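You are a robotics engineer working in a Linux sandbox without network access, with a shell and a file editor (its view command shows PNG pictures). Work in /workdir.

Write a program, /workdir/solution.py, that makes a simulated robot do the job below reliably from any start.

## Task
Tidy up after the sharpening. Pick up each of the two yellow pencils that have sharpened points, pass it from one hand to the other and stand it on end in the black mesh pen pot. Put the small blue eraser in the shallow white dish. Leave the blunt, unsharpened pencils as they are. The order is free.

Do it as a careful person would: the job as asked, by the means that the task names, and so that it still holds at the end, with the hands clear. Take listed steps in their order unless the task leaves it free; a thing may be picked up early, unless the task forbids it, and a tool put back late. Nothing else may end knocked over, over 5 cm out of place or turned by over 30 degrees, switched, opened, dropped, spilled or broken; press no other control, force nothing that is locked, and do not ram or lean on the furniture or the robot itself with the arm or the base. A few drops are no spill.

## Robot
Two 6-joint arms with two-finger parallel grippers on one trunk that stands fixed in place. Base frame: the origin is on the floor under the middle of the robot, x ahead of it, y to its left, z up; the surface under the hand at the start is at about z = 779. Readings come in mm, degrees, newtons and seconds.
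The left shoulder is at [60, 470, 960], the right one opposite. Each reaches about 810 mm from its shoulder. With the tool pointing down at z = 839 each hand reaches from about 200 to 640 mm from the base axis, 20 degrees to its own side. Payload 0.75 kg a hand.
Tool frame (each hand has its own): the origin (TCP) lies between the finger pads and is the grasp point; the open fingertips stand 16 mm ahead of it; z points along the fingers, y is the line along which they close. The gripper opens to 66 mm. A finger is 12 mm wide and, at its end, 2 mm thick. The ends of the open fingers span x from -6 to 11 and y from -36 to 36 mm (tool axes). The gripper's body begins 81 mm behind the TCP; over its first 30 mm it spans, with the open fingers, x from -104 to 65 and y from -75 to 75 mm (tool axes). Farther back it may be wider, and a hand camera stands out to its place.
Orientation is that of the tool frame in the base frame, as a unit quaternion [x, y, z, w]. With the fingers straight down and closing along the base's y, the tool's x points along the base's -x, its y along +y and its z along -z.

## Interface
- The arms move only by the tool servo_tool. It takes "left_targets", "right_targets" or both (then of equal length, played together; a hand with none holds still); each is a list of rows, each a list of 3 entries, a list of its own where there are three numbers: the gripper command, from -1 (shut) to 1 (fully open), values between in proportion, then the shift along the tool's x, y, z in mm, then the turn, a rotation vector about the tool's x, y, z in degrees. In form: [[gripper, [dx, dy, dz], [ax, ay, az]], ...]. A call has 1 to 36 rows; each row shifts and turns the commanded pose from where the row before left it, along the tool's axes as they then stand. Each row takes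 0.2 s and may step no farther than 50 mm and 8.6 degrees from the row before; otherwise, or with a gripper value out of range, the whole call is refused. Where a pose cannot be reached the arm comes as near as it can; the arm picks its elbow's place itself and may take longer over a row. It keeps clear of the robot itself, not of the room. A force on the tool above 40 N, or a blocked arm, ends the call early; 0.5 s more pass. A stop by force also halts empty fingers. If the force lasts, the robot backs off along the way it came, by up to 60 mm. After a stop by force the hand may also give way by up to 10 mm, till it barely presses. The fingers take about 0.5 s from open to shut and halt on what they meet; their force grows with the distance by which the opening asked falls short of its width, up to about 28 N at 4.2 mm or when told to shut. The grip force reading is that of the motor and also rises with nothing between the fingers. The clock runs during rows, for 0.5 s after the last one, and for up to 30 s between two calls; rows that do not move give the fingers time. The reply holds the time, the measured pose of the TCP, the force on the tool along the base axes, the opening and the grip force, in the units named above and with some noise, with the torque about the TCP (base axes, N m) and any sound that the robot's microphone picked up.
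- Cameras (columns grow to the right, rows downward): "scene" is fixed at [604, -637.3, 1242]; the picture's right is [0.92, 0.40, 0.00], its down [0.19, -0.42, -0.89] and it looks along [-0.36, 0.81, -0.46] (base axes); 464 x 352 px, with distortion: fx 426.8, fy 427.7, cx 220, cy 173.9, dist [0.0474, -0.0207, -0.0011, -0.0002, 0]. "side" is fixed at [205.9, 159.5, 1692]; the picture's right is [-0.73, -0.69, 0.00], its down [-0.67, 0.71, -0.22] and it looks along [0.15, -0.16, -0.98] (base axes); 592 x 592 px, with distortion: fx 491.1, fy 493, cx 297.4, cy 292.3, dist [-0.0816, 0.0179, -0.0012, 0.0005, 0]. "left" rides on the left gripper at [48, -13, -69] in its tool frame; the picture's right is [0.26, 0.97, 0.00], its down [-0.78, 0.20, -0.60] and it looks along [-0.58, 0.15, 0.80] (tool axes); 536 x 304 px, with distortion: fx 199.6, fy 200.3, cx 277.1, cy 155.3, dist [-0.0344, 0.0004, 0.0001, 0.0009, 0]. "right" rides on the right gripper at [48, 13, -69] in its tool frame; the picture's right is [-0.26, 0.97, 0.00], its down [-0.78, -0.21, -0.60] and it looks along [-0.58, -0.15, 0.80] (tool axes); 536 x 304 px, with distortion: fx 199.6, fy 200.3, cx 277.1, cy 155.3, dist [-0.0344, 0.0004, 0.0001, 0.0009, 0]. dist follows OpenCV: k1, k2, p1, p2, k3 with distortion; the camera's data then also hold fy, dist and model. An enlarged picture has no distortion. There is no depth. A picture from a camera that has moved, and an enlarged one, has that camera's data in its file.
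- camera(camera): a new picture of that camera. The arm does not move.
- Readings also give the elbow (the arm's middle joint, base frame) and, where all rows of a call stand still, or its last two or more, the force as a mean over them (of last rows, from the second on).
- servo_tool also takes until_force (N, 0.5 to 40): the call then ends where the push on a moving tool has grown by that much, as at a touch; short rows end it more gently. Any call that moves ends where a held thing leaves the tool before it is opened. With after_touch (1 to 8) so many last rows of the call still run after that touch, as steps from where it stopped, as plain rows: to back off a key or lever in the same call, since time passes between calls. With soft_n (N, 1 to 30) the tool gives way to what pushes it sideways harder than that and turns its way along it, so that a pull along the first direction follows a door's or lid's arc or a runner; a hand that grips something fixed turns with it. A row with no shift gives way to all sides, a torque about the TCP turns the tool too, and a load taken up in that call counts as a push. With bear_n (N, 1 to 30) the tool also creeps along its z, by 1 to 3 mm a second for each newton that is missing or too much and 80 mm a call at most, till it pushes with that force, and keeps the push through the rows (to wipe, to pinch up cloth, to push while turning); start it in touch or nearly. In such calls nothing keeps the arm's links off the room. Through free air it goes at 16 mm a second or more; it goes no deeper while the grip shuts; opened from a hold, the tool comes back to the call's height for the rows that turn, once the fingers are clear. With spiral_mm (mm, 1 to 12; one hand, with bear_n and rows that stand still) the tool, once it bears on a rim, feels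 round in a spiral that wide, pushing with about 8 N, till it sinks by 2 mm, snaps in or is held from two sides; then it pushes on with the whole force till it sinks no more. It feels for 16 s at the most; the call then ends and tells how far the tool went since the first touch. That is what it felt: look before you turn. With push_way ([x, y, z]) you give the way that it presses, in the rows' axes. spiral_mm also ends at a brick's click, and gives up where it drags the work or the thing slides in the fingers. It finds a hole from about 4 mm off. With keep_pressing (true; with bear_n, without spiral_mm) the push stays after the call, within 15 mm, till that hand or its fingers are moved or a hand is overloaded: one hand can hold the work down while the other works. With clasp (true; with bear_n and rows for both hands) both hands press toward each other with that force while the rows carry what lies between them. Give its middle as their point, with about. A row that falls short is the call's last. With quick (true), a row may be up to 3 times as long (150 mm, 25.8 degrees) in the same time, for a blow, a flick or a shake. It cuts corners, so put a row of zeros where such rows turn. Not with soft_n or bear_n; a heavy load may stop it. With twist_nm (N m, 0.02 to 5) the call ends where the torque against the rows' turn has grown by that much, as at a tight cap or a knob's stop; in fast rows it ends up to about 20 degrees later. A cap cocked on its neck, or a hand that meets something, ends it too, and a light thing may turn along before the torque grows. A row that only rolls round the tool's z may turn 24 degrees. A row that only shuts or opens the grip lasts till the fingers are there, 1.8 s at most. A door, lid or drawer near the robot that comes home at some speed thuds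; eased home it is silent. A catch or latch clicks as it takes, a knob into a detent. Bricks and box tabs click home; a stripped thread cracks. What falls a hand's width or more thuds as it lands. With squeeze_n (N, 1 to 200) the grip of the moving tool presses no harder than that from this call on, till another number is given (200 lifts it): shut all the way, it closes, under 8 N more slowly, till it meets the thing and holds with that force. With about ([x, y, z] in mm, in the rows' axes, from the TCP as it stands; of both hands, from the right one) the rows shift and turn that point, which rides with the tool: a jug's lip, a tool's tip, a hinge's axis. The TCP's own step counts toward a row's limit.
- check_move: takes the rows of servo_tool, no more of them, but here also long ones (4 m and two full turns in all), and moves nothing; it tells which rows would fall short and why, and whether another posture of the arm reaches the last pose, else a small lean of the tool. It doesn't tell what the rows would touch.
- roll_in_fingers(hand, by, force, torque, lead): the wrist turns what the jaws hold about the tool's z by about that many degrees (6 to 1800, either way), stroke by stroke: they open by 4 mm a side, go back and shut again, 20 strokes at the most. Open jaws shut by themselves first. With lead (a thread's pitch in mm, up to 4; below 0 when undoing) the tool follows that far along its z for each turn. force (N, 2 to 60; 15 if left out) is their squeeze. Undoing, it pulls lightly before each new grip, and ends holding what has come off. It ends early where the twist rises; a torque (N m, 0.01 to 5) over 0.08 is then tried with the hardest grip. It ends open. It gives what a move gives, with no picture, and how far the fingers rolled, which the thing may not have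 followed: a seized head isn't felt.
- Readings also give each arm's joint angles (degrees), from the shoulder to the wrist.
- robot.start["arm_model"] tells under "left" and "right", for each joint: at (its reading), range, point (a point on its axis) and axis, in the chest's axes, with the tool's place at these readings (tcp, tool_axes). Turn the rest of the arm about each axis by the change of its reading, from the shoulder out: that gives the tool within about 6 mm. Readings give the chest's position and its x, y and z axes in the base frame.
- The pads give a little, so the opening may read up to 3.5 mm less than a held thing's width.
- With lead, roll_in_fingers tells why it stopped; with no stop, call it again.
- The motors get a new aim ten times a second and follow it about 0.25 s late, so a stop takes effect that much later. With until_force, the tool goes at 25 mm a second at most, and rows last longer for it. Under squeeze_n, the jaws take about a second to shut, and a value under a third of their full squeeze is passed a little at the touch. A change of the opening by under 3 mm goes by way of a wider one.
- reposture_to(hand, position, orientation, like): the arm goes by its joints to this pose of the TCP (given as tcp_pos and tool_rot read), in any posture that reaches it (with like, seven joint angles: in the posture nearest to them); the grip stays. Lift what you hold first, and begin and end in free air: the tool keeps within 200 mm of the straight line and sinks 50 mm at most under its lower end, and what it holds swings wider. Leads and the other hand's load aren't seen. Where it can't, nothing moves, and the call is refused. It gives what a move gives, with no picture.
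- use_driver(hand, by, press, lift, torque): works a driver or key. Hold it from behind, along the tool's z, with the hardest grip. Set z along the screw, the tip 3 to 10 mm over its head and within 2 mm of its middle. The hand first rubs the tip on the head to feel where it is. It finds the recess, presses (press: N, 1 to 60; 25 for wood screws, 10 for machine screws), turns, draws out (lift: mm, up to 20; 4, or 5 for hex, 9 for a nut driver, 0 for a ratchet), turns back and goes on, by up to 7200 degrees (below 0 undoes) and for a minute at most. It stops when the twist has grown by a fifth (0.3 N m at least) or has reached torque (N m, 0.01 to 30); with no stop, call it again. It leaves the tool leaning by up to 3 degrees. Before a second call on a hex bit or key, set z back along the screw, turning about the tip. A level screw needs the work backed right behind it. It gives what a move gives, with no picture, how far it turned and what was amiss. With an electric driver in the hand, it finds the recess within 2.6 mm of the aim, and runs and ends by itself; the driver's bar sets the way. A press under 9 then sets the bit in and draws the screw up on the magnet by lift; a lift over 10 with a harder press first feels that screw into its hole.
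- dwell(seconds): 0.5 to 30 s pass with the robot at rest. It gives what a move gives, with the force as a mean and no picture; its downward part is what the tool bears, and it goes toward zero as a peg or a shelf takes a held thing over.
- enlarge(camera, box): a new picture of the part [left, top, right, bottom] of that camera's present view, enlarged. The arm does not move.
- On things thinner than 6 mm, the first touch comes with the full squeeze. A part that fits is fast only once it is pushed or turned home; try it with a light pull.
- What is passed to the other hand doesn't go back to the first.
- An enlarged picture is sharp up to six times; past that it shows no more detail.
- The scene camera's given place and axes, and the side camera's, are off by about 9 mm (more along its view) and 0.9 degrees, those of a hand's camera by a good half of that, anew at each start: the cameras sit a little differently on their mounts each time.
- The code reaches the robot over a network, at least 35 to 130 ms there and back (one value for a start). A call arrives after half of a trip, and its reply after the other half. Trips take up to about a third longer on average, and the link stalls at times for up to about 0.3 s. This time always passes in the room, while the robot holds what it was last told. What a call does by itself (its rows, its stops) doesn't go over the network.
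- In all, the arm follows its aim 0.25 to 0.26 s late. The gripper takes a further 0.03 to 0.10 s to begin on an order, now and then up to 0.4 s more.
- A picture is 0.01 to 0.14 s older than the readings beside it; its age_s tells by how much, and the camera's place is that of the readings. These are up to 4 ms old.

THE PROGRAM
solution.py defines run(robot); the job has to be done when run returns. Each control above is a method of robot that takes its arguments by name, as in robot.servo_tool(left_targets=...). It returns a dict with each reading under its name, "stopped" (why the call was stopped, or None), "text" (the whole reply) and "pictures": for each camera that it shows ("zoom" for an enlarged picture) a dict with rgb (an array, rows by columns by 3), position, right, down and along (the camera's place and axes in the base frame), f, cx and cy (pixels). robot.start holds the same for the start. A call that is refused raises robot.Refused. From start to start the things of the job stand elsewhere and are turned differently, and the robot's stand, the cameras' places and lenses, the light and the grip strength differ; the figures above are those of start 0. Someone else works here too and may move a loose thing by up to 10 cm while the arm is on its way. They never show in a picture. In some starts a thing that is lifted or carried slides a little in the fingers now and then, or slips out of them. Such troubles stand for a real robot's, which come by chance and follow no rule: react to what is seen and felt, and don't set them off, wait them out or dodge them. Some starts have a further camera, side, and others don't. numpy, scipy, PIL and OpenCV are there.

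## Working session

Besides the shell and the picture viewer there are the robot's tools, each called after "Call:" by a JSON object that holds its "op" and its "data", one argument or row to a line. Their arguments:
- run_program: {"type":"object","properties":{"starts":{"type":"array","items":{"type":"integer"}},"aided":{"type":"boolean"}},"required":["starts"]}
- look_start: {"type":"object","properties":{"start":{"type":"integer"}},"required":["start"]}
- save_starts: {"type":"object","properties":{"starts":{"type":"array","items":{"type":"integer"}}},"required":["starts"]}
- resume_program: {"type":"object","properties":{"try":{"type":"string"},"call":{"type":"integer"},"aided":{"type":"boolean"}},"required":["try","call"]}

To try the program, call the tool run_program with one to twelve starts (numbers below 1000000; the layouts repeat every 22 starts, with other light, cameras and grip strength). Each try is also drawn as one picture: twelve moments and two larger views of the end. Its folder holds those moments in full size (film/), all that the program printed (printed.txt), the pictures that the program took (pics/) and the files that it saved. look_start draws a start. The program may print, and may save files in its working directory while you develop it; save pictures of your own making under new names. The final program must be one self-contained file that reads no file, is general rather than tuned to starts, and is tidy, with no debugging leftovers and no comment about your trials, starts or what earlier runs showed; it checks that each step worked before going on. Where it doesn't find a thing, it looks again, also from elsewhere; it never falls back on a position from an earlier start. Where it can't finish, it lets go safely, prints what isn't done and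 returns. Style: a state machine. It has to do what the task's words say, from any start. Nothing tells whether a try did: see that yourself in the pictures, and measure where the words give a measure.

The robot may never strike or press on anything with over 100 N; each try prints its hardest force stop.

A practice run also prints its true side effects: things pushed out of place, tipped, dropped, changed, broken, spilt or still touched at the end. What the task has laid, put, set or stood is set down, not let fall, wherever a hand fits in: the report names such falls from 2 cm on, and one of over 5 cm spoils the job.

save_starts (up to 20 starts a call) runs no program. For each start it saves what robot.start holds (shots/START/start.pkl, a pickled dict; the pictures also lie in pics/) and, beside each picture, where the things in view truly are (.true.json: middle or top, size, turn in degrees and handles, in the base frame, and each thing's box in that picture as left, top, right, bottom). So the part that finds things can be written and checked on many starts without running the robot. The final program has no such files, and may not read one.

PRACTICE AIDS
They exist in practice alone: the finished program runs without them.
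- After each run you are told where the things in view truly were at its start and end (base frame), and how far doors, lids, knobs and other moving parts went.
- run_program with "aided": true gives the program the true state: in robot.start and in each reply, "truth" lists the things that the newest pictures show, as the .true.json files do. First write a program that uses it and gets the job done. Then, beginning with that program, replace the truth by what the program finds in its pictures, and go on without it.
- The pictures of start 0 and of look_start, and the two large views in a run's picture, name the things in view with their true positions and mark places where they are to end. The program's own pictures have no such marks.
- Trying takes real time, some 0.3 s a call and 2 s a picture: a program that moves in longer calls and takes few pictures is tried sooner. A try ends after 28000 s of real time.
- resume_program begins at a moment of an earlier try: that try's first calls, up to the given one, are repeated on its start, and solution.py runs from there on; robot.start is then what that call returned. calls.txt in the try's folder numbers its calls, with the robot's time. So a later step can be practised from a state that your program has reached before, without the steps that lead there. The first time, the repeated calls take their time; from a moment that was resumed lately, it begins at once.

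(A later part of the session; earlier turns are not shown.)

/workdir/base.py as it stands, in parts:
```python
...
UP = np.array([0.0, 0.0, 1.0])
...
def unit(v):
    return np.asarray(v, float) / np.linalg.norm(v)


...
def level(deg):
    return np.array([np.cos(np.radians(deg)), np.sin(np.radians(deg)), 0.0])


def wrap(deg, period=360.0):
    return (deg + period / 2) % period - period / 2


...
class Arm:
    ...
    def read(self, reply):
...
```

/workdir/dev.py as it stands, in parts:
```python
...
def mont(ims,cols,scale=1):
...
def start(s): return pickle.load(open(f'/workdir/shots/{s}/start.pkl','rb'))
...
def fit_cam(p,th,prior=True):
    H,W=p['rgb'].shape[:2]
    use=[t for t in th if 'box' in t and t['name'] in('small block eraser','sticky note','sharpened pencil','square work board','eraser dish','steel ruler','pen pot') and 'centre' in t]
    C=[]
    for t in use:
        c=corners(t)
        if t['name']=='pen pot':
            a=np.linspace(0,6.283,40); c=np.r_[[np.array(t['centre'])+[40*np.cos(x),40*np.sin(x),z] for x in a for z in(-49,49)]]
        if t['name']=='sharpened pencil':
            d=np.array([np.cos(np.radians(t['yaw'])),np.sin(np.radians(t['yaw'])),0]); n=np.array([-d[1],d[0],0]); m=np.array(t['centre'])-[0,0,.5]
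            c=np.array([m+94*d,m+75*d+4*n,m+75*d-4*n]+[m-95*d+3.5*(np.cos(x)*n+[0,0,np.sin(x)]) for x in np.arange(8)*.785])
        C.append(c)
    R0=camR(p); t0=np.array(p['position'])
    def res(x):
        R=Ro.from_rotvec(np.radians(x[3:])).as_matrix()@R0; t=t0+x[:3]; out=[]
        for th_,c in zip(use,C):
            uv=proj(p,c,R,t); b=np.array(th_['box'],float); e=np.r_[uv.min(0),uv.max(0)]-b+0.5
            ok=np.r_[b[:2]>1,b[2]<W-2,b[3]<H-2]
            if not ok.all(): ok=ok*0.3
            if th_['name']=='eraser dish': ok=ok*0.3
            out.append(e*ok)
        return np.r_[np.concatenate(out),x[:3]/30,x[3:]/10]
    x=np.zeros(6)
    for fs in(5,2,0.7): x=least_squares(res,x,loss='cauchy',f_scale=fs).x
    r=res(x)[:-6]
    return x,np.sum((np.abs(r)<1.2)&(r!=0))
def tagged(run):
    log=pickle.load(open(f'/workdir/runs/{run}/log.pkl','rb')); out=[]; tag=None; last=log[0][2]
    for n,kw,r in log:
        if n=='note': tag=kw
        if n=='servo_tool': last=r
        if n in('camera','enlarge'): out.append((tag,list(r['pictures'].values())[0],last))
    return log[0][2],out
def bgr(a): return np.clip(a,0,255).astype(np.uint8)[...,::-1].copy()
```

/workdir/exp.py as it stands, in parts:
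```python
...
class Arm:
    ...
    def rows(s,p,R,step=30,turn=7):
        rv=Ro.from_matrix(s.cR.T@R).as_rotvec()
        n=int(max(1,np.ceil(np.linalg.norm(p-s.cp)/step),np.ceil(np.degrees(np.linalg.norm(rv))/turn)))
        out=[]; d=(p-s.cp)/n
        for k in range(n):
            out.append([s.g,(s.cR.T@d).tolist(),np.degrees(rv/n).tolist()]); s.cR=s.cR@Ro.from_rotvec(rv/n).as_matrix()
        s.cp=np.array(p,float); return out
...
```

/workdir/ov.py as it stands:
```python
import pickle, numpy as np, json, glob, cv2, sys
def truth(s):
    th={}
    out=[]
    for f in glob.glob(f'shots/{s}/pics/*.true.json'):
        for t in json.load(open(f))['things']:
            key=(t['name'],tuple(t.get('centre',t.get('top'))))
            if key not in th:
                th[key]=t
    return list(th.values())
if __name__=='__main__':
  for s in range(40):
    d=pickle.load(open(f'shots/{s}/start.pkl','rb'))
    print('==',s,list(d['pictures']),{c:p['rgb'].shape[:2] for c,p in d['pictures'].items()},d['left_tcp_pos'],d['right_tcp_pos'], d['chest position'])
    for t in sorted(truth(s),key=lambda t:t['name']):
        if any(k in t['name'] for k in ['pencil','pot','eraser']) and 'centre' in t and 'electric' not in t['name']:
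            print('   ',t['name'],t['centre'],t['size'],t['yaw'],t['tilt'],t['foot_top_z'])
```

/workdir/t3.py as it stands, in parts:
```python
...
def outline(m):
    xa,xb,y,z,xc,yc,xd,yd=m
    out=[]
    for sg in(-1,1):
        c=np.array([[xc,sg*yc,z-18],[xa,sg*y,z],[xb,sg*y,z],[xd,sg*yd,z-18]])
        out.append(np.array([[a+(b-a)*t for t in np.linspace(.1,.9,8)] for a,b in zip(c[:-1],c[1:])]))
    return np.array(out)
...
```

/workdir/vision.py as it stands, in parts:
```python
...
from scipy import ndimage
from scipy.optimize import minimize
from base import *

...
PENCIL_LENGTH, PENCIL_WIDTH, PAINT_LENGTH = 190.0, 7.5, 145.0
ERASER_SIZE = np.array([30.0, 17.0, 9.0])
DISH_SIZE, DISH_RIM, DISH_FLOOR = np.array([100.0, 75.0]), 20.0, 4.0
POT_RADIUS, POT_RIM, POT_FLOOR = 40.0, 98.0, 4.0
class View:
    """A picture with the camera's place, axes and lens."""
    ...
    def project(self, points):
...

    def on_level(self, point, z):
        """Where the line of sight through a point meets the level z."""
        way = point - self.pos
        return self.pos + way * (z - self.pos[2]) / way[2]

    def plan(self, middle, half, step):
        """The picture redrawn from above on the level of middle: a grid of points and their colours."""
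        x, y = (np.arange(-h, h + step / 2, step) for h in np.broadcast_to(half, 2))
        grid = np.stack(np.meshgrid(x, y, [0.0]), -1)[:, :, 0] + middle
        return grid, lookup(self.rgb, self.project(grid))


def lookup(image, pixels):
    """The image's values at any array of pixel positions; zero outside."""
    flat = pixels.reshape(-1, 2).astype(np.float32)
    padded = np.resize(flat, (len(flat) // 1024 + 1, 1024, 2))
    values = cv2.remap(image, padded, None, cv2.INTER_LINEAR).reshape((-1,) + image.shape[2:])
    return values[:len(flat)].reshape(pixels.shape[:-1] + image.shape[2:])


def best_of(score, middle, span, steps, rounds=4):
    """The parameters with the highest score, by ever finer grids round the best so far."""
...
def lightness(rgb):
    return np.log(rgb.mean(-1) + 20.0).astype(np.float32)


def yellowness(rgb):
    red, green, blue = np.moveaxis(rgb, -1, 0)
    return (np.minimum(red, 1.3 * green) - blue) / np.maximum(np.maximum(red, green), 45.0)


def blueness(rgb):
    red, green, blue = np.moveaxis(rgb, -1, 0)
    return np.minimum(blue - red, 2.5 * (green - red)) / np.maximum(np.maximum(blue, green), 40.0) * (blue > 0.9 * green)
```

View /workdir/v/a.png

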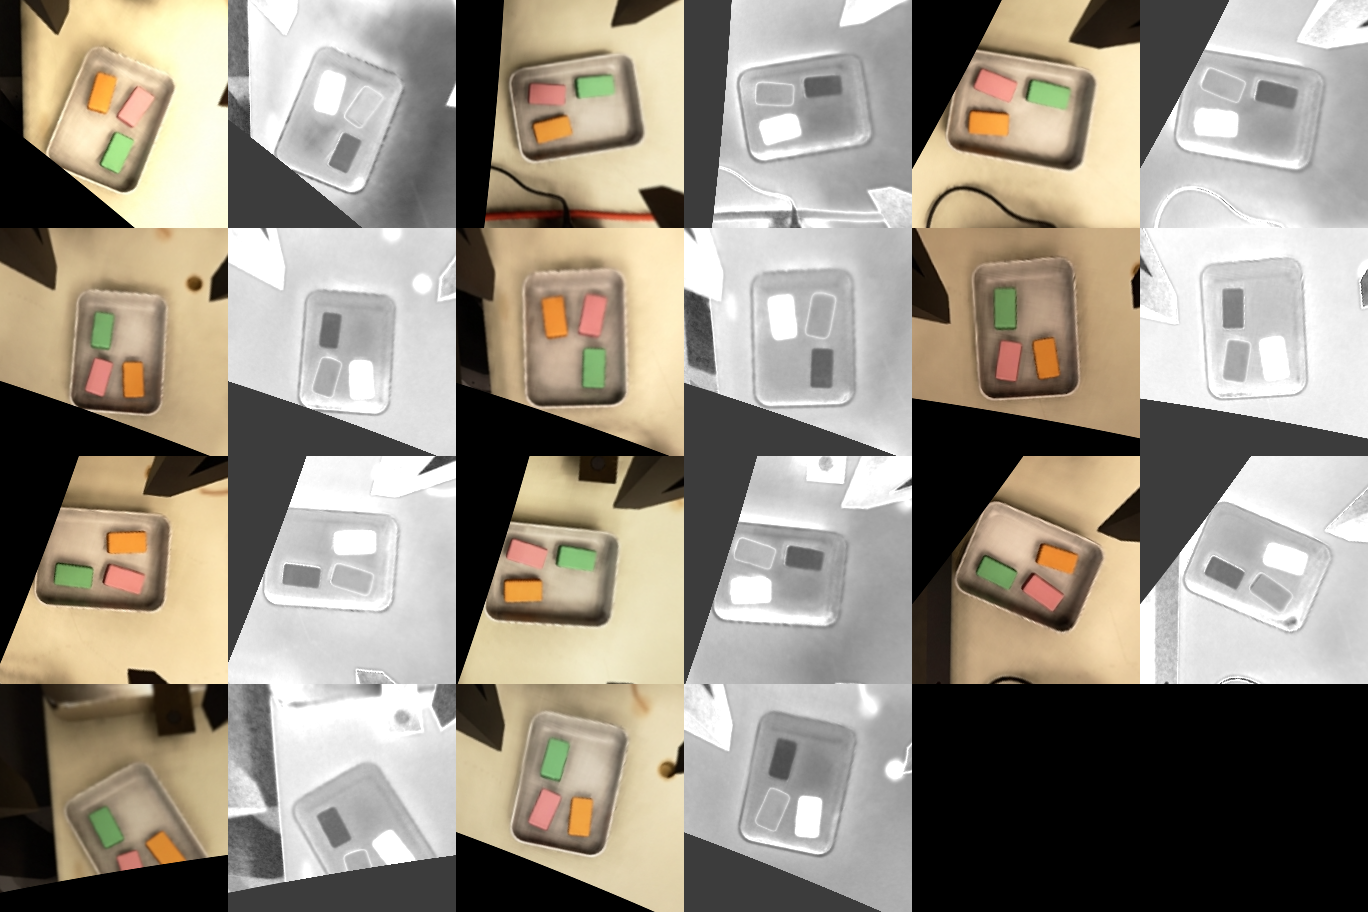

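```bash
cd /workdir && python - <<'E'
s=open('vision.py').read()
a=s.index('    def plan(self'); b=s.index('def lookup(')
s=s[:a].rstrip()+'''


class Plan:
    """A view redrawn from above, on the level of a middle point. What the view does not show is NaN."""

    def __init__(self, view, middle, half, step):
        self.view, self.step, self.z = view, step, middle[2]
        x, y = (np.arange(-h, h + step / 2, step) for h in np.broadcast_to(half, 2))
        self.grid = np.stack(np.meshgrid(x, y, [0.0]), -1)[:, :, 0] + middle
        self.rgb = view.colours(self.grid)

    def at(self, image, xy):
        return lookup(image, (xy - self.grid[0, 0, :2]) / self.step)

    def peaks(self, scores, apart, least):
        """Rows and columns of the local maxima of a map, best first."""
        tops = np.argwhere((scores == ndimage.maximum_filter(scores, int(apart / self.step) * 2 + 1)) & (scores > least))
        return [tuple(top) for top in sorted(tops, key=lambda top: -scores[tuple(top)])]


'''+s[b:]
s=s.replace('''    def on_level(self''','''    def colours(self, points):
        return lookup(self.rgb, self.project(points))

    def on_level(self''')
s=s.replace('''any array of pixel positions; zero outside."""''','''any array of pixel positions; NaN outside."""''')
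s=s.replace('''values = cv2.remap(image, padded, None, cv2.INTER_LINEAR).reshape((-1,) + image.shape[2:])
    return values[:len(flat)].reshape(pixels.shape[:-1] + image.shape[2:])''','''values = cv2.remap(np.float32(image), padded, None, cv2.INTER_LINEAR, borderValue=(np.nan,) * 3)
    return values.reshape((-1,) + image.shape[2:])[:len(flat)].reshape(pixels.shape[:-1] + image.shape[2:])''')
s=s.replace('from scipy.optimize import minimize\n','from collections import namedtuple\n')
s+='''

def redness(rgb):
    return np.log((rgb[..., 0] + 15.0) / (rgb[..., 1] + 15.0))


Sighting = namedtuple("Sighting", "score pos yaw")


def rounded_outline(size, radius, count=36):
    """Points round a rectangle with rounded corners, and their outward normals, as complex numbers."""
    ways = np.exp(2j * np.pi * (np.arange(count * 20) + 0.5) / (count * 20))
    core = np.asarray(size) / 2 - radius
    points = np.sign(ways.real) * core[0] + 1j * np.sign(ways.imag) * core[1] + radius * ways
    run = np.r_[0, np.cumsum(np.abs(np.diff(np.r_[points, points[0]])))]
    stations = np.arange(count) * run[-1] / count
    return np.interp(stations, run[:-1], points), np.exp(1j * np.angle(np.interp(stations, run[:-1], ways)))


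def outline_score(plan, outline, rate):
    """A scoring function for rows of (x, y, scale, yaw); rate judges the samples at offsets across the outline."""
    points, normals = outline

    def score(rows):
        spin = np.exp(1j * np.radians(rows[:, 3:4]))
        line = rows[:, 0:1] + 1j * rows[:, 1:2] + rows[:, 2:3] * spin * points

        def across(image, offset):
            spots = line + offset * spin * normals
            return plan.at(image, np.stack([spots.real, spots.imag], -1))
        return np.nan_to_num(rate(across)).mean(-1)
    return score


def scan_outline(plan, score, yaws, least):
    """Places all over a plan where an outline scores well."""
    places = plan.grid[::2, ::2, :2]
    maps = np.array([score(np.c_[places.reshape(-1, 2), np.tile([1.0, yaw], (places.size // 2, 1))]) for yaw in yaws])
    maps = maps.reshape((-1,) + places.shape[:2])
    return [Sighting(maps.max(0)[top], plan.grid[::2, ::2][top], yaws[maps.argmax(0)[top]])
            for top in plan.peaks(maps.max(0), 20, least)[:4]]


def fit_outline(plan, score, guess, slack, swing):
    """Refine a place; the outline's apparent size tells its distance."""
    (x, y, scale, yaw), value = best_of(score, [*guess.pos[:2], 1, guess.yaw], [slack, slack, 0.14, swing], [13, 13, 8, 7])
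    return Sighting(value, plan.view.pos + (np.array([x, y, plan.z]) - plan.view.pos) / scale, yaw)


def find_pots(view, middle, half):
    """The pot's floor is a dark disc. The places are those of its middle."""
    plan = Plan(view, middle, np.add(half, 55), 2.0)
    light, disc = lightness(plan.rgb), rounded_outline([2 * POT_RADIUS - 2] * 2, POT_RADIUS - 1)
    rough = outline_score(plan, disc, lambda at: np.clip(at(light, 8) - np.fmax(at(light, -8), at(light, -22)), -0.5, 0.5))
    fine = outline_score(plan, disc, lambda at: np.clip(at(light, 3) - at(light, -3), -0.8, 0.8))
    return [fit_outline(plan, fine, seen, 9, 0)._replace(score=seen.score / 0.5) for seen in scan_outline(plan, rough, [0.0], 0.25)]


def find_rim(view, floor):
    """The middle of the dark wire ring above the pot's floor."""
    above = floor + (POT_RIM - POT_FLOOR) * UP
    plan = Plan(view, above, 110, 1.0)
    light = lightness(plan.rgb)
    score = outline_score(plan, rounded_outline([2 * POT_RADIUS - 2] * 2, POT_RADIUS - 1, 60),
                          lambda at: np.clip((at(light, 4.5) + at(light, -4.5)) / 2 - at(light, 0), -0.3, 0.6))
    (x, y, _, _), _ = best_of(score, [*above[:2], 1, 0], [40, 40, 0.12, 0], [33, 33, 7, 3], 1)
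    return fit_outline(plan, score, Sighting(0, [x, y], 0), 4, 0)


def find_dishes(view, middle, half):
    """The dish's inner wall is darker than the table round it and than its floor. The places are on the rim's level."""
    plan = Plan(view, middle, np.add(half, 70), 2.0)
    light, yellow, rim = lightness(plan.rgb), yellowness(plan.rgb), rounded_outline(DISH_SIZE, 11.0)
    rough = outline_score(plan, rim, lambda at: np.clip(np.fmin(at(light, 7), at(light, -20) + 0.25) - at(light, -5), -0.25, 0.25)
                          + np.clip(at(yellow, 7) - at(yellow, -3), -0.1, 0.1))
    found = []
    for seen in scan_outline(plan, rough, np.arange(0.0, 180.0, 12.0), 0.08):
        near = Plan(view, seen.pos, 85, 0.75)
        light, yellow = lightness(near.rgb), yellowness(near.rgb)
        fine = outline_score(near, rim, lambda at: np.clip(np.fmax(at(light, 1.5), at(light, -0.7)) - at(light, -4), -0.3, 0.3)
                             + np.clip(at(yellow, 2.5) - at(yellow, -0.7), -0.1, 0.1) * 2)
        found.append(fit_outline(near, fine, seen, 10, 12)._replace(score=seen.score / 0.35))
    return found


def find_erasers(view, middle, half):
    """Blue patches of about the eraser's size."""
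    step = float(np.clip(np.linalg.norm(middle - view.pos) / 300, 0.5, 1.5))
    plan = Plan(view, middle, np.add(half, 25), step)
    blue = cv2.GaussianBlur(np.nan_to_num(blueness(plan.rgb)), (0, 0), 1.0 / step)
    found = []
    for top in plan.peaks(cv2.GaussianBlur(blue, (0, 0), 5 / step), 25, 0.06)[:8]:
        patches, _ = ndimage.label(blue > 0.4 * blue[top])
        inside = patches == patches[top]
        area = inside.sum() * step ** 2 / ERASER_SIZE[:2].prod()
        if patches[top] and 0.3 < area < 3.0:
            (x, y), sides, yaw = cv2.minAreaRect(plan.grid[inside][:, :2].astype(np.float32))
            if max(sides) < 2.2 * ERASER_SIZE[0]:
                found.append(Sighting(float(blue[top]) / 0.4, np.array([x, y, plan.z]), yaw + 90 * (sides[1] > sides[0])))
    return found
'''
open('vision.py','w').write(s)
E
cat > t6.py <<'E'
from dev import *
from vision import *
from ov import truth
import sys,time
np.set_printoptions(precision=0,suppress=True,linewidth=200,sign=' ')
def tr(T):
    g=lambda n:[t for t in T if t['name']==n and 'centre' in t]
    return g('pen pot')[0],g('eraser dish')[0],[t for t in g('small block eraser') if t['centre'][2]>780][0]
def rep(F,t,yaw=True):
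    d=[np.linalg.norm((f.pos-t['centre'])[:2]) for f in F]
    if not F or min(d)>60: return f"MISS      best other {max([f.score for f in F],default=0):.2f}"
    k=int(np.argmin(d)); o=max([f.score for i,f in enumerate(F) if i!=k],default=0)
    return f"{'!' if o>F[k].score else ' '}{F[k].score:.2f}/{o:.2f} {d[k]:3.0f}"+(f" {wrap(F[k].yaw-t['yaw'],180):4.0f}" if yaw else '')
if __name__=='__main__':
  for s in eval(sys.argv[1]):
    st=start(s); P,D,E=tr(truth(s)); line=f'{s:2d}'
    for c in('scene','side'):
        v=View(st['pictures'][c]); t0=time.time()
        line+=' || '+rep(find_pots(v,np.array([470,0,764.]),(230,330)),P,False)+' |'+rep(find_dishes(v,np.array([440,0,780.]),(230,330)),D)+' |'+rep(find_erasers(v,np.array([450,-50,788.]),(230,350)),E)
    print(line,f'{time.time()-t0:.1f}s',flush=True)
E
python t6.py "range(0,40,2)" > o1.txt & python t6.py "range(1,40,2)" > o2.txt; wait; cat o1.txt o2.txt | sort -n
```

```text
 0 || !0.74/0.83  19 |MISS      best other 0.43 | 0.56/0.00  14   -1 || MISS      best other 0.73 |!0.47/0.54  20    0 | 0.77/0.00  14    1 5.5s
 1 || MISS      best other 0.96 |MISS      best other 0.56 | 0.68/0.00  21    2 ||  0.99/0.61   8 |MISS      best other 0.68 | 0.80/0.00  19   -1 5.6s
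 2 ||  0.77/0.64   5 |MISS      best other 0.55 | 0.77/0.00  16    2 ||  0.96/0.72  33 |MISS      best other 0.66 | 0.84/0.00  13    2 6.0s
 3 ||  0.96/0.56  36 |MISS      best other 0.51 | 0.86/0.00  56  -14 ||  0.86/0.81  26 |MISS      best other 0.53 | 0.80/0.00   6   -2 6.0s
 4 ||  0.94/0.50  20 |MISS      best other 0.65 | 0.88/0.00  39   -3 ||  0.84/0.77  16 |MISS      best other 0.69 | 0.80/0.00   9   -0 6.0s
 5 || !0.65/0.79  30 |MISS      best other 0.55 | 0.78/0.00  11    7 ||  1.00/0.78   9 |!0.50/0.61  31   82 | 0.83/0.00   3    1 6.4s
 6 ||  0.69/0.57   6 |MISS      best other 0.56 | 0.80/0.46  16    1 ||  0.92/0.85  33 |MISS      best other 0.59 | 0.89/0.00   4    1 6.4s
 7 ||  0.75/0.57   9 |MISS      best other 0.44 | 0.80/0.00  20   -1 ||  0.76/0.71  30 |MISS      best other 0.56 | 0.88/0.00  13   -4 6.5s
 8 ||  0.97/0.60  46 |!0.39/0.43  51   89 | 0.77/0.00  22    2 ||  0.94/0.67  11 |MISS      best other 0.65 | 0.93/0.00   5    2 5.9s
 9 ||  1.00/0.55  52 |!0.53/0.54  11   70 |!0.72/1.20   9    2 || !0.63/0.83  17 |MISS      best other 0.57 | 0.88/0.00   7   -1 5.9s
10 || !0.70/0.83  36 |MISS      best other 0.54 | 0.83/0.00   4    2 ||  0.98/0.69  10 |MISS      best other 0.51 | 0.91/0.00   8    1 5.4s
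11 ||  0.72/0.70  15 |MISS      best other 0.51 | 0.91/0.00  15   -1 ||  0.85/0.71  10 |!0.56/0.65   6    0 | 0.97/0.00   8    1 5.3s
12 || !0.69/0.75  33 |MISS      best other 0.55 | 0.75/0.00  10   -3 ||  0.69/0.62  45 |MISS      best other 0.60 | 0.84/0.00   3   -3 6.7s
13 || !0.75/0.79   3 |MISS      best other 0.52 | 1.12/0.00   4    0 ||  0.83/0.69  16 |MISS      best other 0.57 | 1.01/0.00   8    0 6.5s
14 || MISS      best other 0.94 |!0.45/0.48  55   12 | 0.70/0.00  24   -2 ||  0.95/0.72   6 |MISS      best other 0.71 | 0.85/0.00   9    1 6.8s
15 ||  0.67/0.56  40 |!0.42/0.49  26  -88 | 0.83/0.00  12   -0 ||  0.89/0.61  20 |MISS      best other 0.63 | 0.88/0.00   5   -0 5.9s
16 || MISS      best other 0.88 |MISS      best other 0.47 | 0.84/0.00  29    1 ||  0.90/0.82  34 |MISS      best other 0.53 | 0.85/0.00   4    1 6.3s
17 ||  0.67/0.67  16 |MISS      best other 0.54 | 0.67/0.00  29    2 ||  0.96/0.55  12 |!0.52/0.59  10    0 | 1.04/0.00  10   -2 6.2s
18 ||  0.99/0.83  20 |MISS      best other 0.44 | 0.96/0.00   6    3 ||  0.99/0.56  13 |MISS      best other 0.55 | 0.89/0.00   3    1 7.0s
19 || !0.65/0.76  49 |MISS      best other 0.61 | 1.11/0.00   5   -4 ||  0.96/0.76  13 |MISS      best other 0.59 | 1.01/0.00  18   -4 6.3s
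20 ||  0.91/0.69  55 |MISS      best other 0.51 | 0.73/0.00  19   -1 || !0.65/0.74  10 | 0.53/0.51   8   -0 | 0.72/0.00   6   -1 6.0s
21 || !0.75/0.77  22 |MISS      best other 0.52 | 0.75/0.00  10   -1 ||  0.84/0.62  28 |MISS      best other 0.63 | 0.80/0.00   7   -1 6.1s
22 || MISS      best other 0.92 |MISS      best other 0.56 | 0.83/0.00   8    4 ||  0.96/0.81  20 |MISS      best other 0.69 | 0.77/0.00  20    1 6.2s
23 ||  1.00/1.00  44 |MISS      best other 0.67 | 0.84/0.00  14    3 ||  0.94/0.75  23 |MISS      best other 0.55 | 0.88/0.00   9   -1 5.8s
24 || MISS      best other 0.72 |MISS      best other 0.46 | 1.05/0.00  12    2 ||  0.99/0.76   8 |MISS      best other 0.60 | 1.12/0.00   7    2 6.1s
25 ||  0.82/0.69  59 |MISS      best other 0.59 | 0.81/0.00  22   -2 ||  0.84/0.80   2 |MISS      best other 0.63 | 0.86/0.00   2   -2 6.9s
26 ||  0.78/0.51  17 |MISS      best other 0.46 | 0.62/0.00   3    4 ||  0.95/0.56   8 |MISS      best other 0.56 | 0.86/0.00   1   -3 5.9s
27 || MISS      best other 0.96 |MISS      best other 0.47 |MISS      best other 0.67 ||  0.77/0.73  14 |!0.46/0.57  15    0 | 0.82/0.00  10    1 5.9s
29 ||  0.70/0.69  34 |!0.46/0.56  17   -4 | 0.80/0.00  32   -1 ||  0.95/0.61  40 |MISS      best other 0.48 | 0.82/0.00  16    1 5.2s
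31 || MISS      best other 0.83 |MISS      best other 0.48 | 0.83/0.00   5    1 ||  0.78/0.75  31 |!0.58/0.76  52   73 | 0.82/0.00   8   -1 4.7s
33 || !0.73/0.74  21 |MISS      best other 0.55 | 1.29/0.00   9    3 ||  0.91/0.72  21 |MISS      best other 0.69 | 0.88/0.00   5    7 4.9s
35 ||  0.88/0.53  42 |!0.45/0.46   9    0 | 0.76/0.00  52    0 ||  0.94/0.52   5 |MISS      best other 0.62 | 0.75/0.00   5    0 4.7s
37 || !0.59/0.69  32 |MISS      best other 0.44 | 1.56/0.30  11    1 ||  0.95/0.77  18 |MISS      best other 0.61 | 0.85/0.00  13    1 4.6s
39 ||  0.90/0.56  52 |MISS      best other 0.55 | 0.76/0.00  15  -88 ||  0.99/0.88  17 |MISS      best other 0.60 | 0.71/0.00  21   -1 4.7sTraceback (most recent call last):
  File "/workdir/t6.py", line 16, in <module>
    st=start(s); P,D,E=tr(truth(s)); line=f'{s:2d}'
                       ~~^^^^^^^^^^
  File "/workdir/t6.py", line 8, in tr
    return g('pen pot')[0],g('eraser dish')[0],[t for t in g('small block eraser') if t['centre'][2]>780][0]
           ~~~~~~~~~~~~^^^
IndexError: list index out of range
```

```bash
cd /workdir && cat > t7.py <<'E'
from t6 import *
ims=[]
for s,c in((1,'side'),(2,'side'),(9,'side'),(20,'side'),(1,'scene'),(14,'scene'),(16,'scene'),(22,'scene')):
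    st=start(s); v=View(st['pictures'][c]); pl=Plan(v,np.array([460,0,770.]),(290,380),2.0); im=bgr(np.nan_to_num(pl.rgb))
    for F,col,z in((find_pots(v,np.array([470,0,764.]),(230,330)),(0,0,255),764),(find_dishes(v,np.array([440,0,780.]),(230,330)),(255,0,0),780)):
        for f in F:
            p=((v.on_level(f.pos,z)-pl.grid[0,0])[:2]/2).astype(int).tolist(); cv2.circle(im,p,4,col,-1); cv2.putText(im,f'{f.score:.2f}',p,0,.5,col,2)
    ims.append(im)
cv2.imwrite('v/a.png',mont(ims,4))
E
python t7.py
```

```text
(no output)
```

View /workdir/v/a.png

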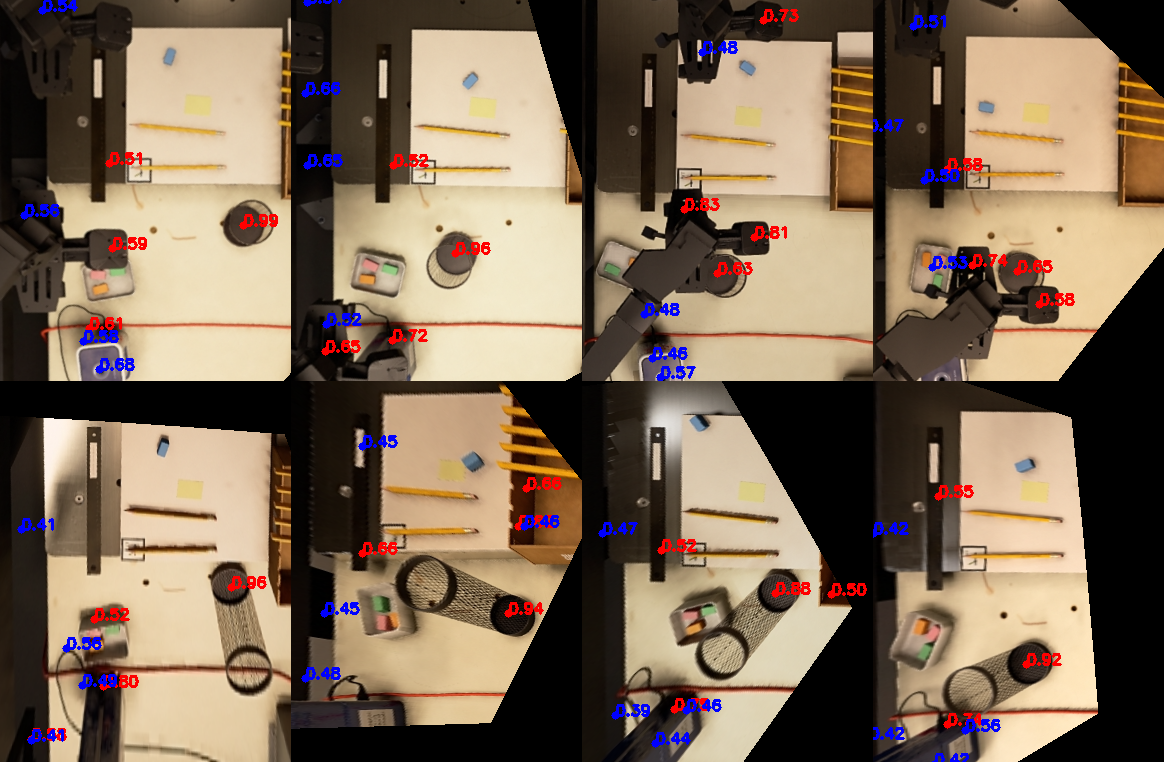

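```bash
cd /workdir && python - <<'E'
s=open('vision.py').read()
a=s.index('def find_pots('); b=s.index('def find_erasers(')
s=s[:a]+'''def find_pots(view, middle, half):
    """The pot's floor is a dark disc with a dark wire ring above it. The places are those of the floor's middle."""
    plan = Plan(view, middle, np.add(half, 55), 2.0)
    light = lightness(plan.rgb)
    score = outline_score(plan, POT_OUTLINE, lambda at: np.clip(2 * (at(light, 8) - np.fmax(at(light, -8), at(light, -22))), -1, 1))
    return [seen._replace(score=seen.score * min(1.0, 0.3 + 2.5 * fit_rim(view, seen.pos).score))
            for seen in scan_outline(plan, score, [0.0], 0.5)]


def fit_rim(view, floor):
    above = floor + (POT_RIM - POT_FLOOR) * UP
    plan = Plan(view, above, 100, 1.0)
    light = lightness(plan.rgb)
    score = outline_score(plan, POT_OUTLINE, lambda at: np.clip(np.minimum(at(light, 5), at(light, -5)) - at(light, 0), -0.2, 0.6))
    (x, y, _, _), _ = best_of(score, [*above[:2], 1, 0], [30, 30, 0.12, 0], [25, 25, 7, 3], 1)
    return fit_outline(plan, score, Sighting(0, [x, y], 0), 4, 0)


def fit_floor(view, floor):
    plan = Plan(view, floor, 70, 1.0)
    light = lightness(plan.rgb)
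    score = outline_score(plan, POT_OUTLINE, lambda at: np.clip(at(light, 3) - at(light, -3), -0.8, 0.8))
    return fit_outline(plan, score, Sighting(0, floor, 0), 10, 0)


def coloured_blocks(plan):
    """How strongly each place belongs to a small block that is redder or greener than what is round it."""
    red = np.nan_to_num(redness(plan.rgb)) * (np.nan_to_num(plan.rgb).max(-1) > 60)
    ground = ndimage.median_filter(red[::3, ::3], int(25 / plan.step) * 2 + 1)
    odd = np.abs(red - cv2.resize(ground, red.shape[::-1]))
    return ndimage.grey_opening(odd, int(round(9 / plan.step)))


def find_dishes(view, middle, half):
    """The dish is pale, its wall a little darker than the table, and it holds coloured blocks. The places are on the rim's level."""
    plan = Plan(view, middle, np.add(half, 70), 2.0)
    light, blocks = lightness(plan.rgb), cv2.blur(np.clip(coloured_blocks(plan) * 8 - 1, 0, 1), (7, 7))
    dim = np.clip(np.nanpercentile(light, 90) - 1.0 - light, 0, 1)
    score = outline_score(plan, DISH_OUTLINE, lambda at: np.clip(3 * (at(light, 9) - at(light, -4)), -0.6, 0.6)
                          + 2 * at(blocks, -24) - at(blocks, 9) - 1.5 * at(dim, -12) - 1.5 * at(dim, -28))
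    return scan_outline(plan, score, np.arange(0.0, 180.0, 15.0), 0.3)


def fit_dish(view, guess):
    plan = Plan(view, guess.pos, 95, 0.75)
    light, yellow = lightness(plan.rgb), yellowness(plan.rgb)
    score = outline_score(plan, DISH_OUTLINE, lambda at: 2 * np.clip(np.fmax(at(light, 1.5), at(light, -0.7)) - at(light, -4), -0.3, 0.3)
                          + 4 * np.clip(at(yellow, 2.5) - at(yellow, -0.7), -0.1, 0.1))
    (x, y, _, yaw), _ = best_of(score, [*guess.pos[:2], 1, guess.yaw], [15, 15, 0.12, 25], [13, 13, 5, 11], 1)
    return fit_outline(plan, score, Sighting(0, [x, y], yaw), 4, 6)


'''+s[b:]
s=s.replace('''def outline_score(''','''POT_OUTLINE = rounded_outline([2 * POT_RADIUS - 2] * 2, POT_RADIUS - 1)
DISH_OUTLINE = rounded_outline(DISH_SIZE, 11.0)


def outline_score(''').replace('[13, 13, 8, 7]','[9, 9, 11, 5]')
open('vision.py','w').write(s)
s=open('t6.py').read().replace("st=start(s); P,D,E=tr(truth(s))","st=start(s); P,D,E=tr(truth(s)+truth(s%22))")
s=s.replace("""def rep(F,t,yaw=True):""","""def rep(F,t,yaw=False):""").replace('MISS      best other','MISS').replace(",f'{time.time()-t0:.1f}s'","")
open('t6.py','w').write(s)
E
time (python t6.py "range(0,40,2)" > o1.txt & python t6.py "range(1,40,2)" > o2.txt; wait); cat o1.txt o2.txt | sort -n
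```

```text
 0 ||  0.74/0.35  38 |!0.82/1.04  11 | 0.56/0.00  14 || MISS 0.32 |!0.88/0.91  20 | 0.77/0.00  14
 1 ||  0.96/0.24  51 |MISS 0.69 | 0.68/0.00  21 ||  0.84/0.47  18 | 0.97/0.52  18 | 0.80/0.00  19
 2 ||  0.49/0.20   5 | 0.98/0.66  50 | 0.77/0.00  16 ||  0.96/0.32  15 | 1.46/0.61  17 | 0.84/0.00  13
 3 ||  0.96/0.22  22 | 1.23/0.59  27 | 0.86/0.00  56 ||  0.86/0.40   5 | 1.30/0.59   2 | 0.80/0.00   6
 4 ||  0.94/0.23  33 | 1.16/0.66  14 | 0.88/0.00  39 ||  0.84/0.39   8 | 1.51/0.64  14 | 0.80/0.00   9
 5 ||  0.65/0.27   5 | 1.04/0.81  44 | 0.78/0.00  11 ||  0.99/0.35   1 |MISS 0.67 | 0.83/0.00   3
 6 ||  0.61/0.26   9 |MISS 0.72 | 0.80/0.46  16 ||  0.92/0.36   5 | 1.42/0.62   4 | 0.89/0.00   4
 7 ||  0.75/0.17  36 | 1.04/0.63  11 | 0.80/0.00  20 ||  0.76/0.29  16 | 1.24/0.74  20 | 0.88/0.00  13
 8 ||  0.91/0.19  17 | 1.20/0.65  40 | 0.77/0.00  22 ||  0.88/0.31   5 | 1.01/0.81  20 | 0.93/0.00   5
 9 ||  1.00/0.17   3 | 0.93/0.61  28 |!0.72/1.20   9 ||  0.56/0.45   6 |!0.53/0.69  21 | 0.88/0.00   7
10 ||  0.70/0.24  23 | 1.36/0.71   7 | 0.83/0.00   4 ||  0.98/0.34   7 | 1.34/0.84   8 | 0.91/0.00   8
11 ||  0.53/0.32  28 | 1.12/0.69  23 | 0.91/0.00  15 ||  0.85/0.29   6 | 1.38/0.60  13 | 0.97/0.00   8
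12 ||  0.69/0.33  31 | 1.31/1.24  13 | 0.75/0.00  10 ||  0.41/0.29  52 | 1.25/0.76  12 | 0.84/0.00   3
13 ||  0.75/0.31  19 | 1.02/0.70  22 | 1.12/0.00   4 ||  0.74/0.40  11 |!0.71/0.82  18 | 1.01/0.00   8
14 ||  0.92/0.24  20 | 1.04/1.01  36 | 0.70/0.00  24 ||  0.94/0.33   8 | 0.97/0.68   4 | 0.85/0.00   9
15 || !0.56/0.67   9 | 1.05/0.82   9 | 0.83/0.00  12 ||  0.89/0.29   4 | 1.48/0.73  11 | 0.88/0.00   5
16 ||  0.88/0.28  33 |MISS 1.19 | 0.84/0.00  29 ||  0.90/0.44   7 | 1.41/0.67  10 | 0.85/0.00   4
17 || MISS 0.51 | 1.12/0.70  43 | 0.67/0.00  29 ||  0.96/0.26   9 | 1.44/0.59  10 | 1.04/0.00  10
18 ||  0.99/0.24   3 | 0.98/0.77  28 | 0.96/0.00   6 ||  0.99/0.28   6 |!0.95/1.05   6 | 0.89/0.00   3
19 || !0.26/0.28  21 |!0.66/0.85  49 | 1.11/0.00   5 ||  0.96/0.43  17 |MISS 0.53 | 1.01/0.00  18
20 ||  0.91/0.24   9 | 0.98/0.64  17 | 0.73/0.00  19 ||  0.41/0.36  11 | 0.96/0.78  15 | 0.72/0.00   6
21 ||  0.75/0.38  35 | 1.11/0.77  14 | 0.75/0.00  10 ||  0.84/0.31   9 | 1.38/0.68  10 | 0.80/0.00   7
22 ||  0.92/0.27   9 | 1.15/0.62  23 | 0.83/0.00   8 ||  0.78/0.34  20 |!0.63/0.68  52 | 0.77/0.00  20
23 ||  1.00/1.00   8 | 1.35/0.55  25 | 0.84/0.00  14 ||  0.94/0.32  10 | 1.46/0.88  11 | 0.88/0.00   9
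24 ||  0.72/0.20  18 | 1.17/0.65  26 | 1.05/0.00  12 ||  0.99/0.31   5 |!0.82/0.90  11 | 1.12/0.00   7
25 ||  0.82/0.28  14 | 1.10/0.62  23 | 0.81/0.00  22 ||  0.84/0.43   3 | 0.77/0.64  52 | 0.86/0.00   2
26 ||  0.78/0.15  20 |!0.67/0.75  27 | 0.62/0.00   3 ||  0.84/0.29   2 | 1.00/0.71   5 | 0.86/0.00   1
27 ||  0.47/0.27  42 | 1.24/1.00  51 |MISS 0.67 ||  0.77/0.43   9 | 1.46/0.81   9 | 0.82/0.00  10
28 ||  0.34/0.30  40 | 1.15/1.03  28 | 0.73/0.00  36 ||  0.93/0.30   6 | 1.35/0.72   8 | 0.84/0.00   3
29 ||  0.70/0.30  53 | 0.95/0.80  32 | 0.80/0.00  32 ||  0.95/0.30  15 | 1.27/0.73  20 | 0.82/0.00  16
30 ||  0.53/0.29  47 | 1.03/0.96  14 | 0.85/0.00  25 || !0.59/0.63  14 | 0.80/0.61   6 | 0.80/0.00  11
31 ||  0.83/0.32   6 | 1.22/0.76  30 | 0.83/0.00   5 ||  0.78/0.34   6 | 1.00/0.67  13 | 0.82/0.00   8
32 ||  0.71/0.20  19 | 1.09/0.62  37 | 0.97/0.37  12 ||  0.85/0.33  18 | 1.25/0.55  10 | 1.03/0.00  13
33 ||  0.52/0.28  28 | 1.14/0.70  25 | 1.29/0.00   9 ||  0.91/0.24   6 | 1.30/0.69  10 | 0.88/0.00   5
34 ||  0.32/0.23  58 |MISS 1.04 | 0.87/0.00  29 ||  0.93/0.35   9 | 0.79/0.57  50 | 0.79/0.00   6
35 ||  0.88/0.21  36 | 1.25/0.73  12 | 0.76/0.00  52 ||  0.67/0.34  11 | 1.26/0.57   9 | 0.75/0.00   5
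36 ||  0.89/0.21   8 | 1.30/1.07  40 |!0.84/1.32  24 ||  1.00/0.34  12 | 1.39/0.78   7 | 0.83/0.00  12
37 ||  0.30/0.21  22 | 0.76/0.73  52 | 1.56/0.30  11 ||  0.87/0.37  17 | 1.21/0.77  20 | 0.85/0.00  13
38 ||  1.00/0.22  14 | 1.00/0.45  29 | 0.84/0.00  14 ||  0.76/0.36  14 | 1.33/0.62  17 | 0.82/0.00   9
39 ||  0.90/0.20   8 | 1.30/0.72  24 | 0.76/0.00  15 ||  0.99/0.35  20 | 1.02/0.74  11 | 0.71/0.00  21
real	4m42.429s
user	6m33.401s
sys	2m10.340s
```

```bash
cd /workdir && python - <<'E'
s=open('vision.py').read()
s=s.replace("places = plan.grid[::2, ::2, :2]","places = plan.grid[::3, ::3, :2]").replace("plan.grid[::2, ::2][top]","plan.grid[::3, ::3][top]").replace("plan.peaks(maps.max(0), 20, least)","plan.peaks(maps.max(0), 14, least)")
s=s.replace("rounded_outline(DISH_SIZE, 11.0)","rounded_outline(DISH_SIZE, 11.0, 28)")
s+='''

def find_pencils(view, middle, half):
    """Thin yellow lines of a pencil's length."""
    plan = Plan(view, middle, np.add(half, 100), 2.0)
    yellow = np.nan_to_num(yellowness(plan.rgb))
    ridge = np.clip(yellow - ndimage.grey_opening(yellow, 9) - 0.05, 0, 0.25) / 0.25 * (yellow > 0.45)
    x, y = np.meshgrid(*[np.arange(-40, 41) * plan.step] * 2)
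    yaws, maps = np.arange(0.0, 180.0, 3.0), []
    for yaw in yaws:
        along, across = (np.abs(x * way[0] + y * way[1]) for way in (level(yaw), level(yaw + 90)))
        line, flanks = (along < PAINT_LENGTH / 2) & (across < 3.5), (along < PAINT_LENGTH / 2) & (np.abs(across - 16) < 6)
        maps.append(cv2.filter2D(ridge, -1, np.float32(line / line.sum() - flanks / flanks.sum())))
    scores, found = np.max(maps, 0), []
    for top in plan.peaks(scores, 12, 0.25):
        seen = Sighting(float(scores[top]), plan.grid[top], yaws[np.argmax([one[top] for one in maps])])
        if all(line_distance(seen.pos, other.pos, level(other.yaw), 120) > 15 for other in found):
            found.append(seen)
    return found


def line_distance(point, middle, way, half):
    return np.linalg.norm(point - middle - np.clip((point - middle) @ way, -half, half) * way)


Trace = namedtuple("Trace", "strength ends beyond")


def trace_pencil(view, middle, way, slack, swing):
    """Find the paint of a pencil near a line, on the plane through that line which faces the camera."""
    across = unit(np.cross(way, middle - view.pos))
    s, t = np.arange(-170.0, 170.0), np.arange(-slack - 60, slack + 60.0, 0.75)
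    rgb = view.colours(middle + s[:, None, None] * way + t[:, None] * across)
    yellow, red = (ndimage.uniform_filter(np.nan_to_num(f(rgb)), (3, 5)) for f in (yellowness, redness))
    ridge, red = (f - np.maximum(np.roll(f, 11, 1), np.roll(f, -11, 1)) for f in (yellow, red))
    weight = np.clip((PAINT_LENGTH / 2 + 50 - np.abs(s)) / 50, 0, 1)

    def along(image, rows):
        columns = (rows[:, :1] + rows[:, 1:] * s - t[0]) / 0.75
        return np.nan_to_num(lookup(image, np.stack([columns, np.broadcast_to(s - s[0], columns.shape)], -1)))

    line, _ = best_of(lambda rows: along(np.clip(ridge, 0, None) * yellow, rows) @ weight, [0, 0],
                      [slack, np.tan(np.radians(swing))], [int(slack) + 3, int(1.5 * swing) + 3])
    yellow, ridge, red = (along(f, line[None])[0] for f in (yellow, ridge, red))
    paint = np.percentile(yellow[ridge > 0.5 * ridge.max()], 60) if ridge.max() > 0.1 else 2.0
    runs, count = ndimage.label(ndimage.binary_closing((yellow > paint - 0.19) & (ridge > 0.05), np.ones(9)))
    if count == 0 or paint < 0.5:
        return None
    first, last = np.flatnonzero(runs == 1 + np.argmax(np.bincount(runs, weight)[1:]))[[0, -1]]
    ends = np.array([middle + s[k] * way + (line[0] + line[1] * s[k]) * across for k in (first, last)])
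    beyond = [np.sort(np.r_[part, np.zeros(6)])[-6] for part in (red[max(first - 24, 0):max(first - 5, 0)], red[last + 6:last + 25])]
    return Trace(float(np.median(ridge[first:last + 1])), ends, beyond)
'''
open('vision.py','w').write(s)
E
cat > t8.py <<'E'
from dev import *
from vision import *
from ov import truth
np.set_printoptions(precision=2,suppress=True,linewidth=200,sign=' ')
ims=[]
for s in (0,1,2,3,5,6,7,8,9,10,11):
    st,T=tagged(f'006_start{s}'); pens=[t for t in st['truth'] if t['name']=='sharpened pencil']
    line=f'{s:2d}'
    for c in('scene','side'):
        F=find_pencils(View(st['pictures'][c]),np.array([450,-50,785.]),(220,330))
        line+=f' {c} '+' '.join(f"{f.score:.2f}@{min(np.linalg.norm((f.pos-p['centre'])[:2]) for p in pens):.0f}" for f in F[:4])
    v=View(T[4][1]); F=find_pencils(v,np.r_[pens[1]['centre'][:2],788.],(30,30)); f=min(F,key=lambda f:np.linalg.norm(f.pos-pens[1]['centre']))
    tr=trace_pencil(v,f.pos,level(f.yaw),12,6); e=np.array([v.on_level(p,788.5) for p in tr.ends])
    print(line,'| hand',f'{f.score:.2f} {tr.strength:.2f} len {np.linalg.norm(e[1]-e[0]):.0f}',np.array(tr.beyond))
    way=unit(e[1]-e[0]); g=e.mean(0)+np.arange(-120,120,.4)[None,:,None]*way+np.arange(-14,14,.4)[:,None,None]*np.cross(UP,way)
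    im=bgr(np.nan_to_num(v.colours(g))); L=np.linalg.norm(e[1]-e[0])
    for k in(-1,1): cv2.line(im,(int(300+k*L/.8),0),(int(300+k*L/.8),20),(255,0,0),1)
    im[35,::8]=(255,0,0); ims.append(im)
cv2.imwrite('v/a.png',mont(ims,2))
E
time python t8.py
```

```text
 0 scene 0.97@20 0.91@16 0.40@204 0.36@410 side 1.00@9 0.98@10 0.55@311 0.54@284 | hand 1.00 0.56 len 161 [ 0.23  0.08]
 1 scene 0.86@36 0.70@30 0.31@202 0.28@222 side 1.00@17 1.00@21 0.53@238 0.47@261 | hand 0.99 0.64 len 147 [ 0.25  0.08]
 2 scene 1.00@12 1.00@13 0.37@275 0.35@191 side 1.00@13 0.99@12 0.52@254 0.34@211 | hand 1.00 0.50 len 153 [ 0.22  0.07]
 3 scene 0.53@34 0.39@45 side 0.99@7 0.74@276 0.70@281 0.69@303 | hand 1.00 0.50 len 144 [ 0.2   0.07]
 5 scene 0.71@11 0.68@7 0.37@209 side 0.99@4 0.99@1 0.79@273 0.74@285 | hand 1.00 0.47 len 154 [ 0.18  0.07]
 6 scene 0.96@11 0.95@10 0.38@243 0.26@434 side 0.98@4 0.73@46 0.65@344 0.62@297 | hand 0.93 0.40 len 137 [ 0.19  0.06]
 7 scene 0.98@25 0.95@27 0.35@301 0.30@166 side 0.99@13 0.99@13 0.80@269 0.71@291 | hand 0.97 0.41 len 140 [ 0.19  0.06]
 8 scene 0.99@14 0.99@10 side 1.00@5 1.00@6 0.72@219 0.26@117 | hand 0.97 0.54 len 162 [ 0.21  0.07]
 9 scene 0.55@4 0.55@3 side 1.00@7 0.98@6 0.85@271 0.79@282 | hand 1.00 0.58 len 145 [ 0.2   0.05]
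10 scene 0.69@8 0.64@6 0.41@205 0.29@382 side 0.99@9 0.99@8 0.54@265 0.34@261 | hand 0.99 0.51 len 142 [ 0.2   0.06]
11 scene 1.00@20 1.00@22 0.29@182 0.28@168 side 1.00@6 0.94@317 0.92@11 0.81@284 | hand 1.00 0.66 len 149 [ 0.21  0.05]
real	0m33.940s
user	0m29.927s
sys	0m1.716s
```

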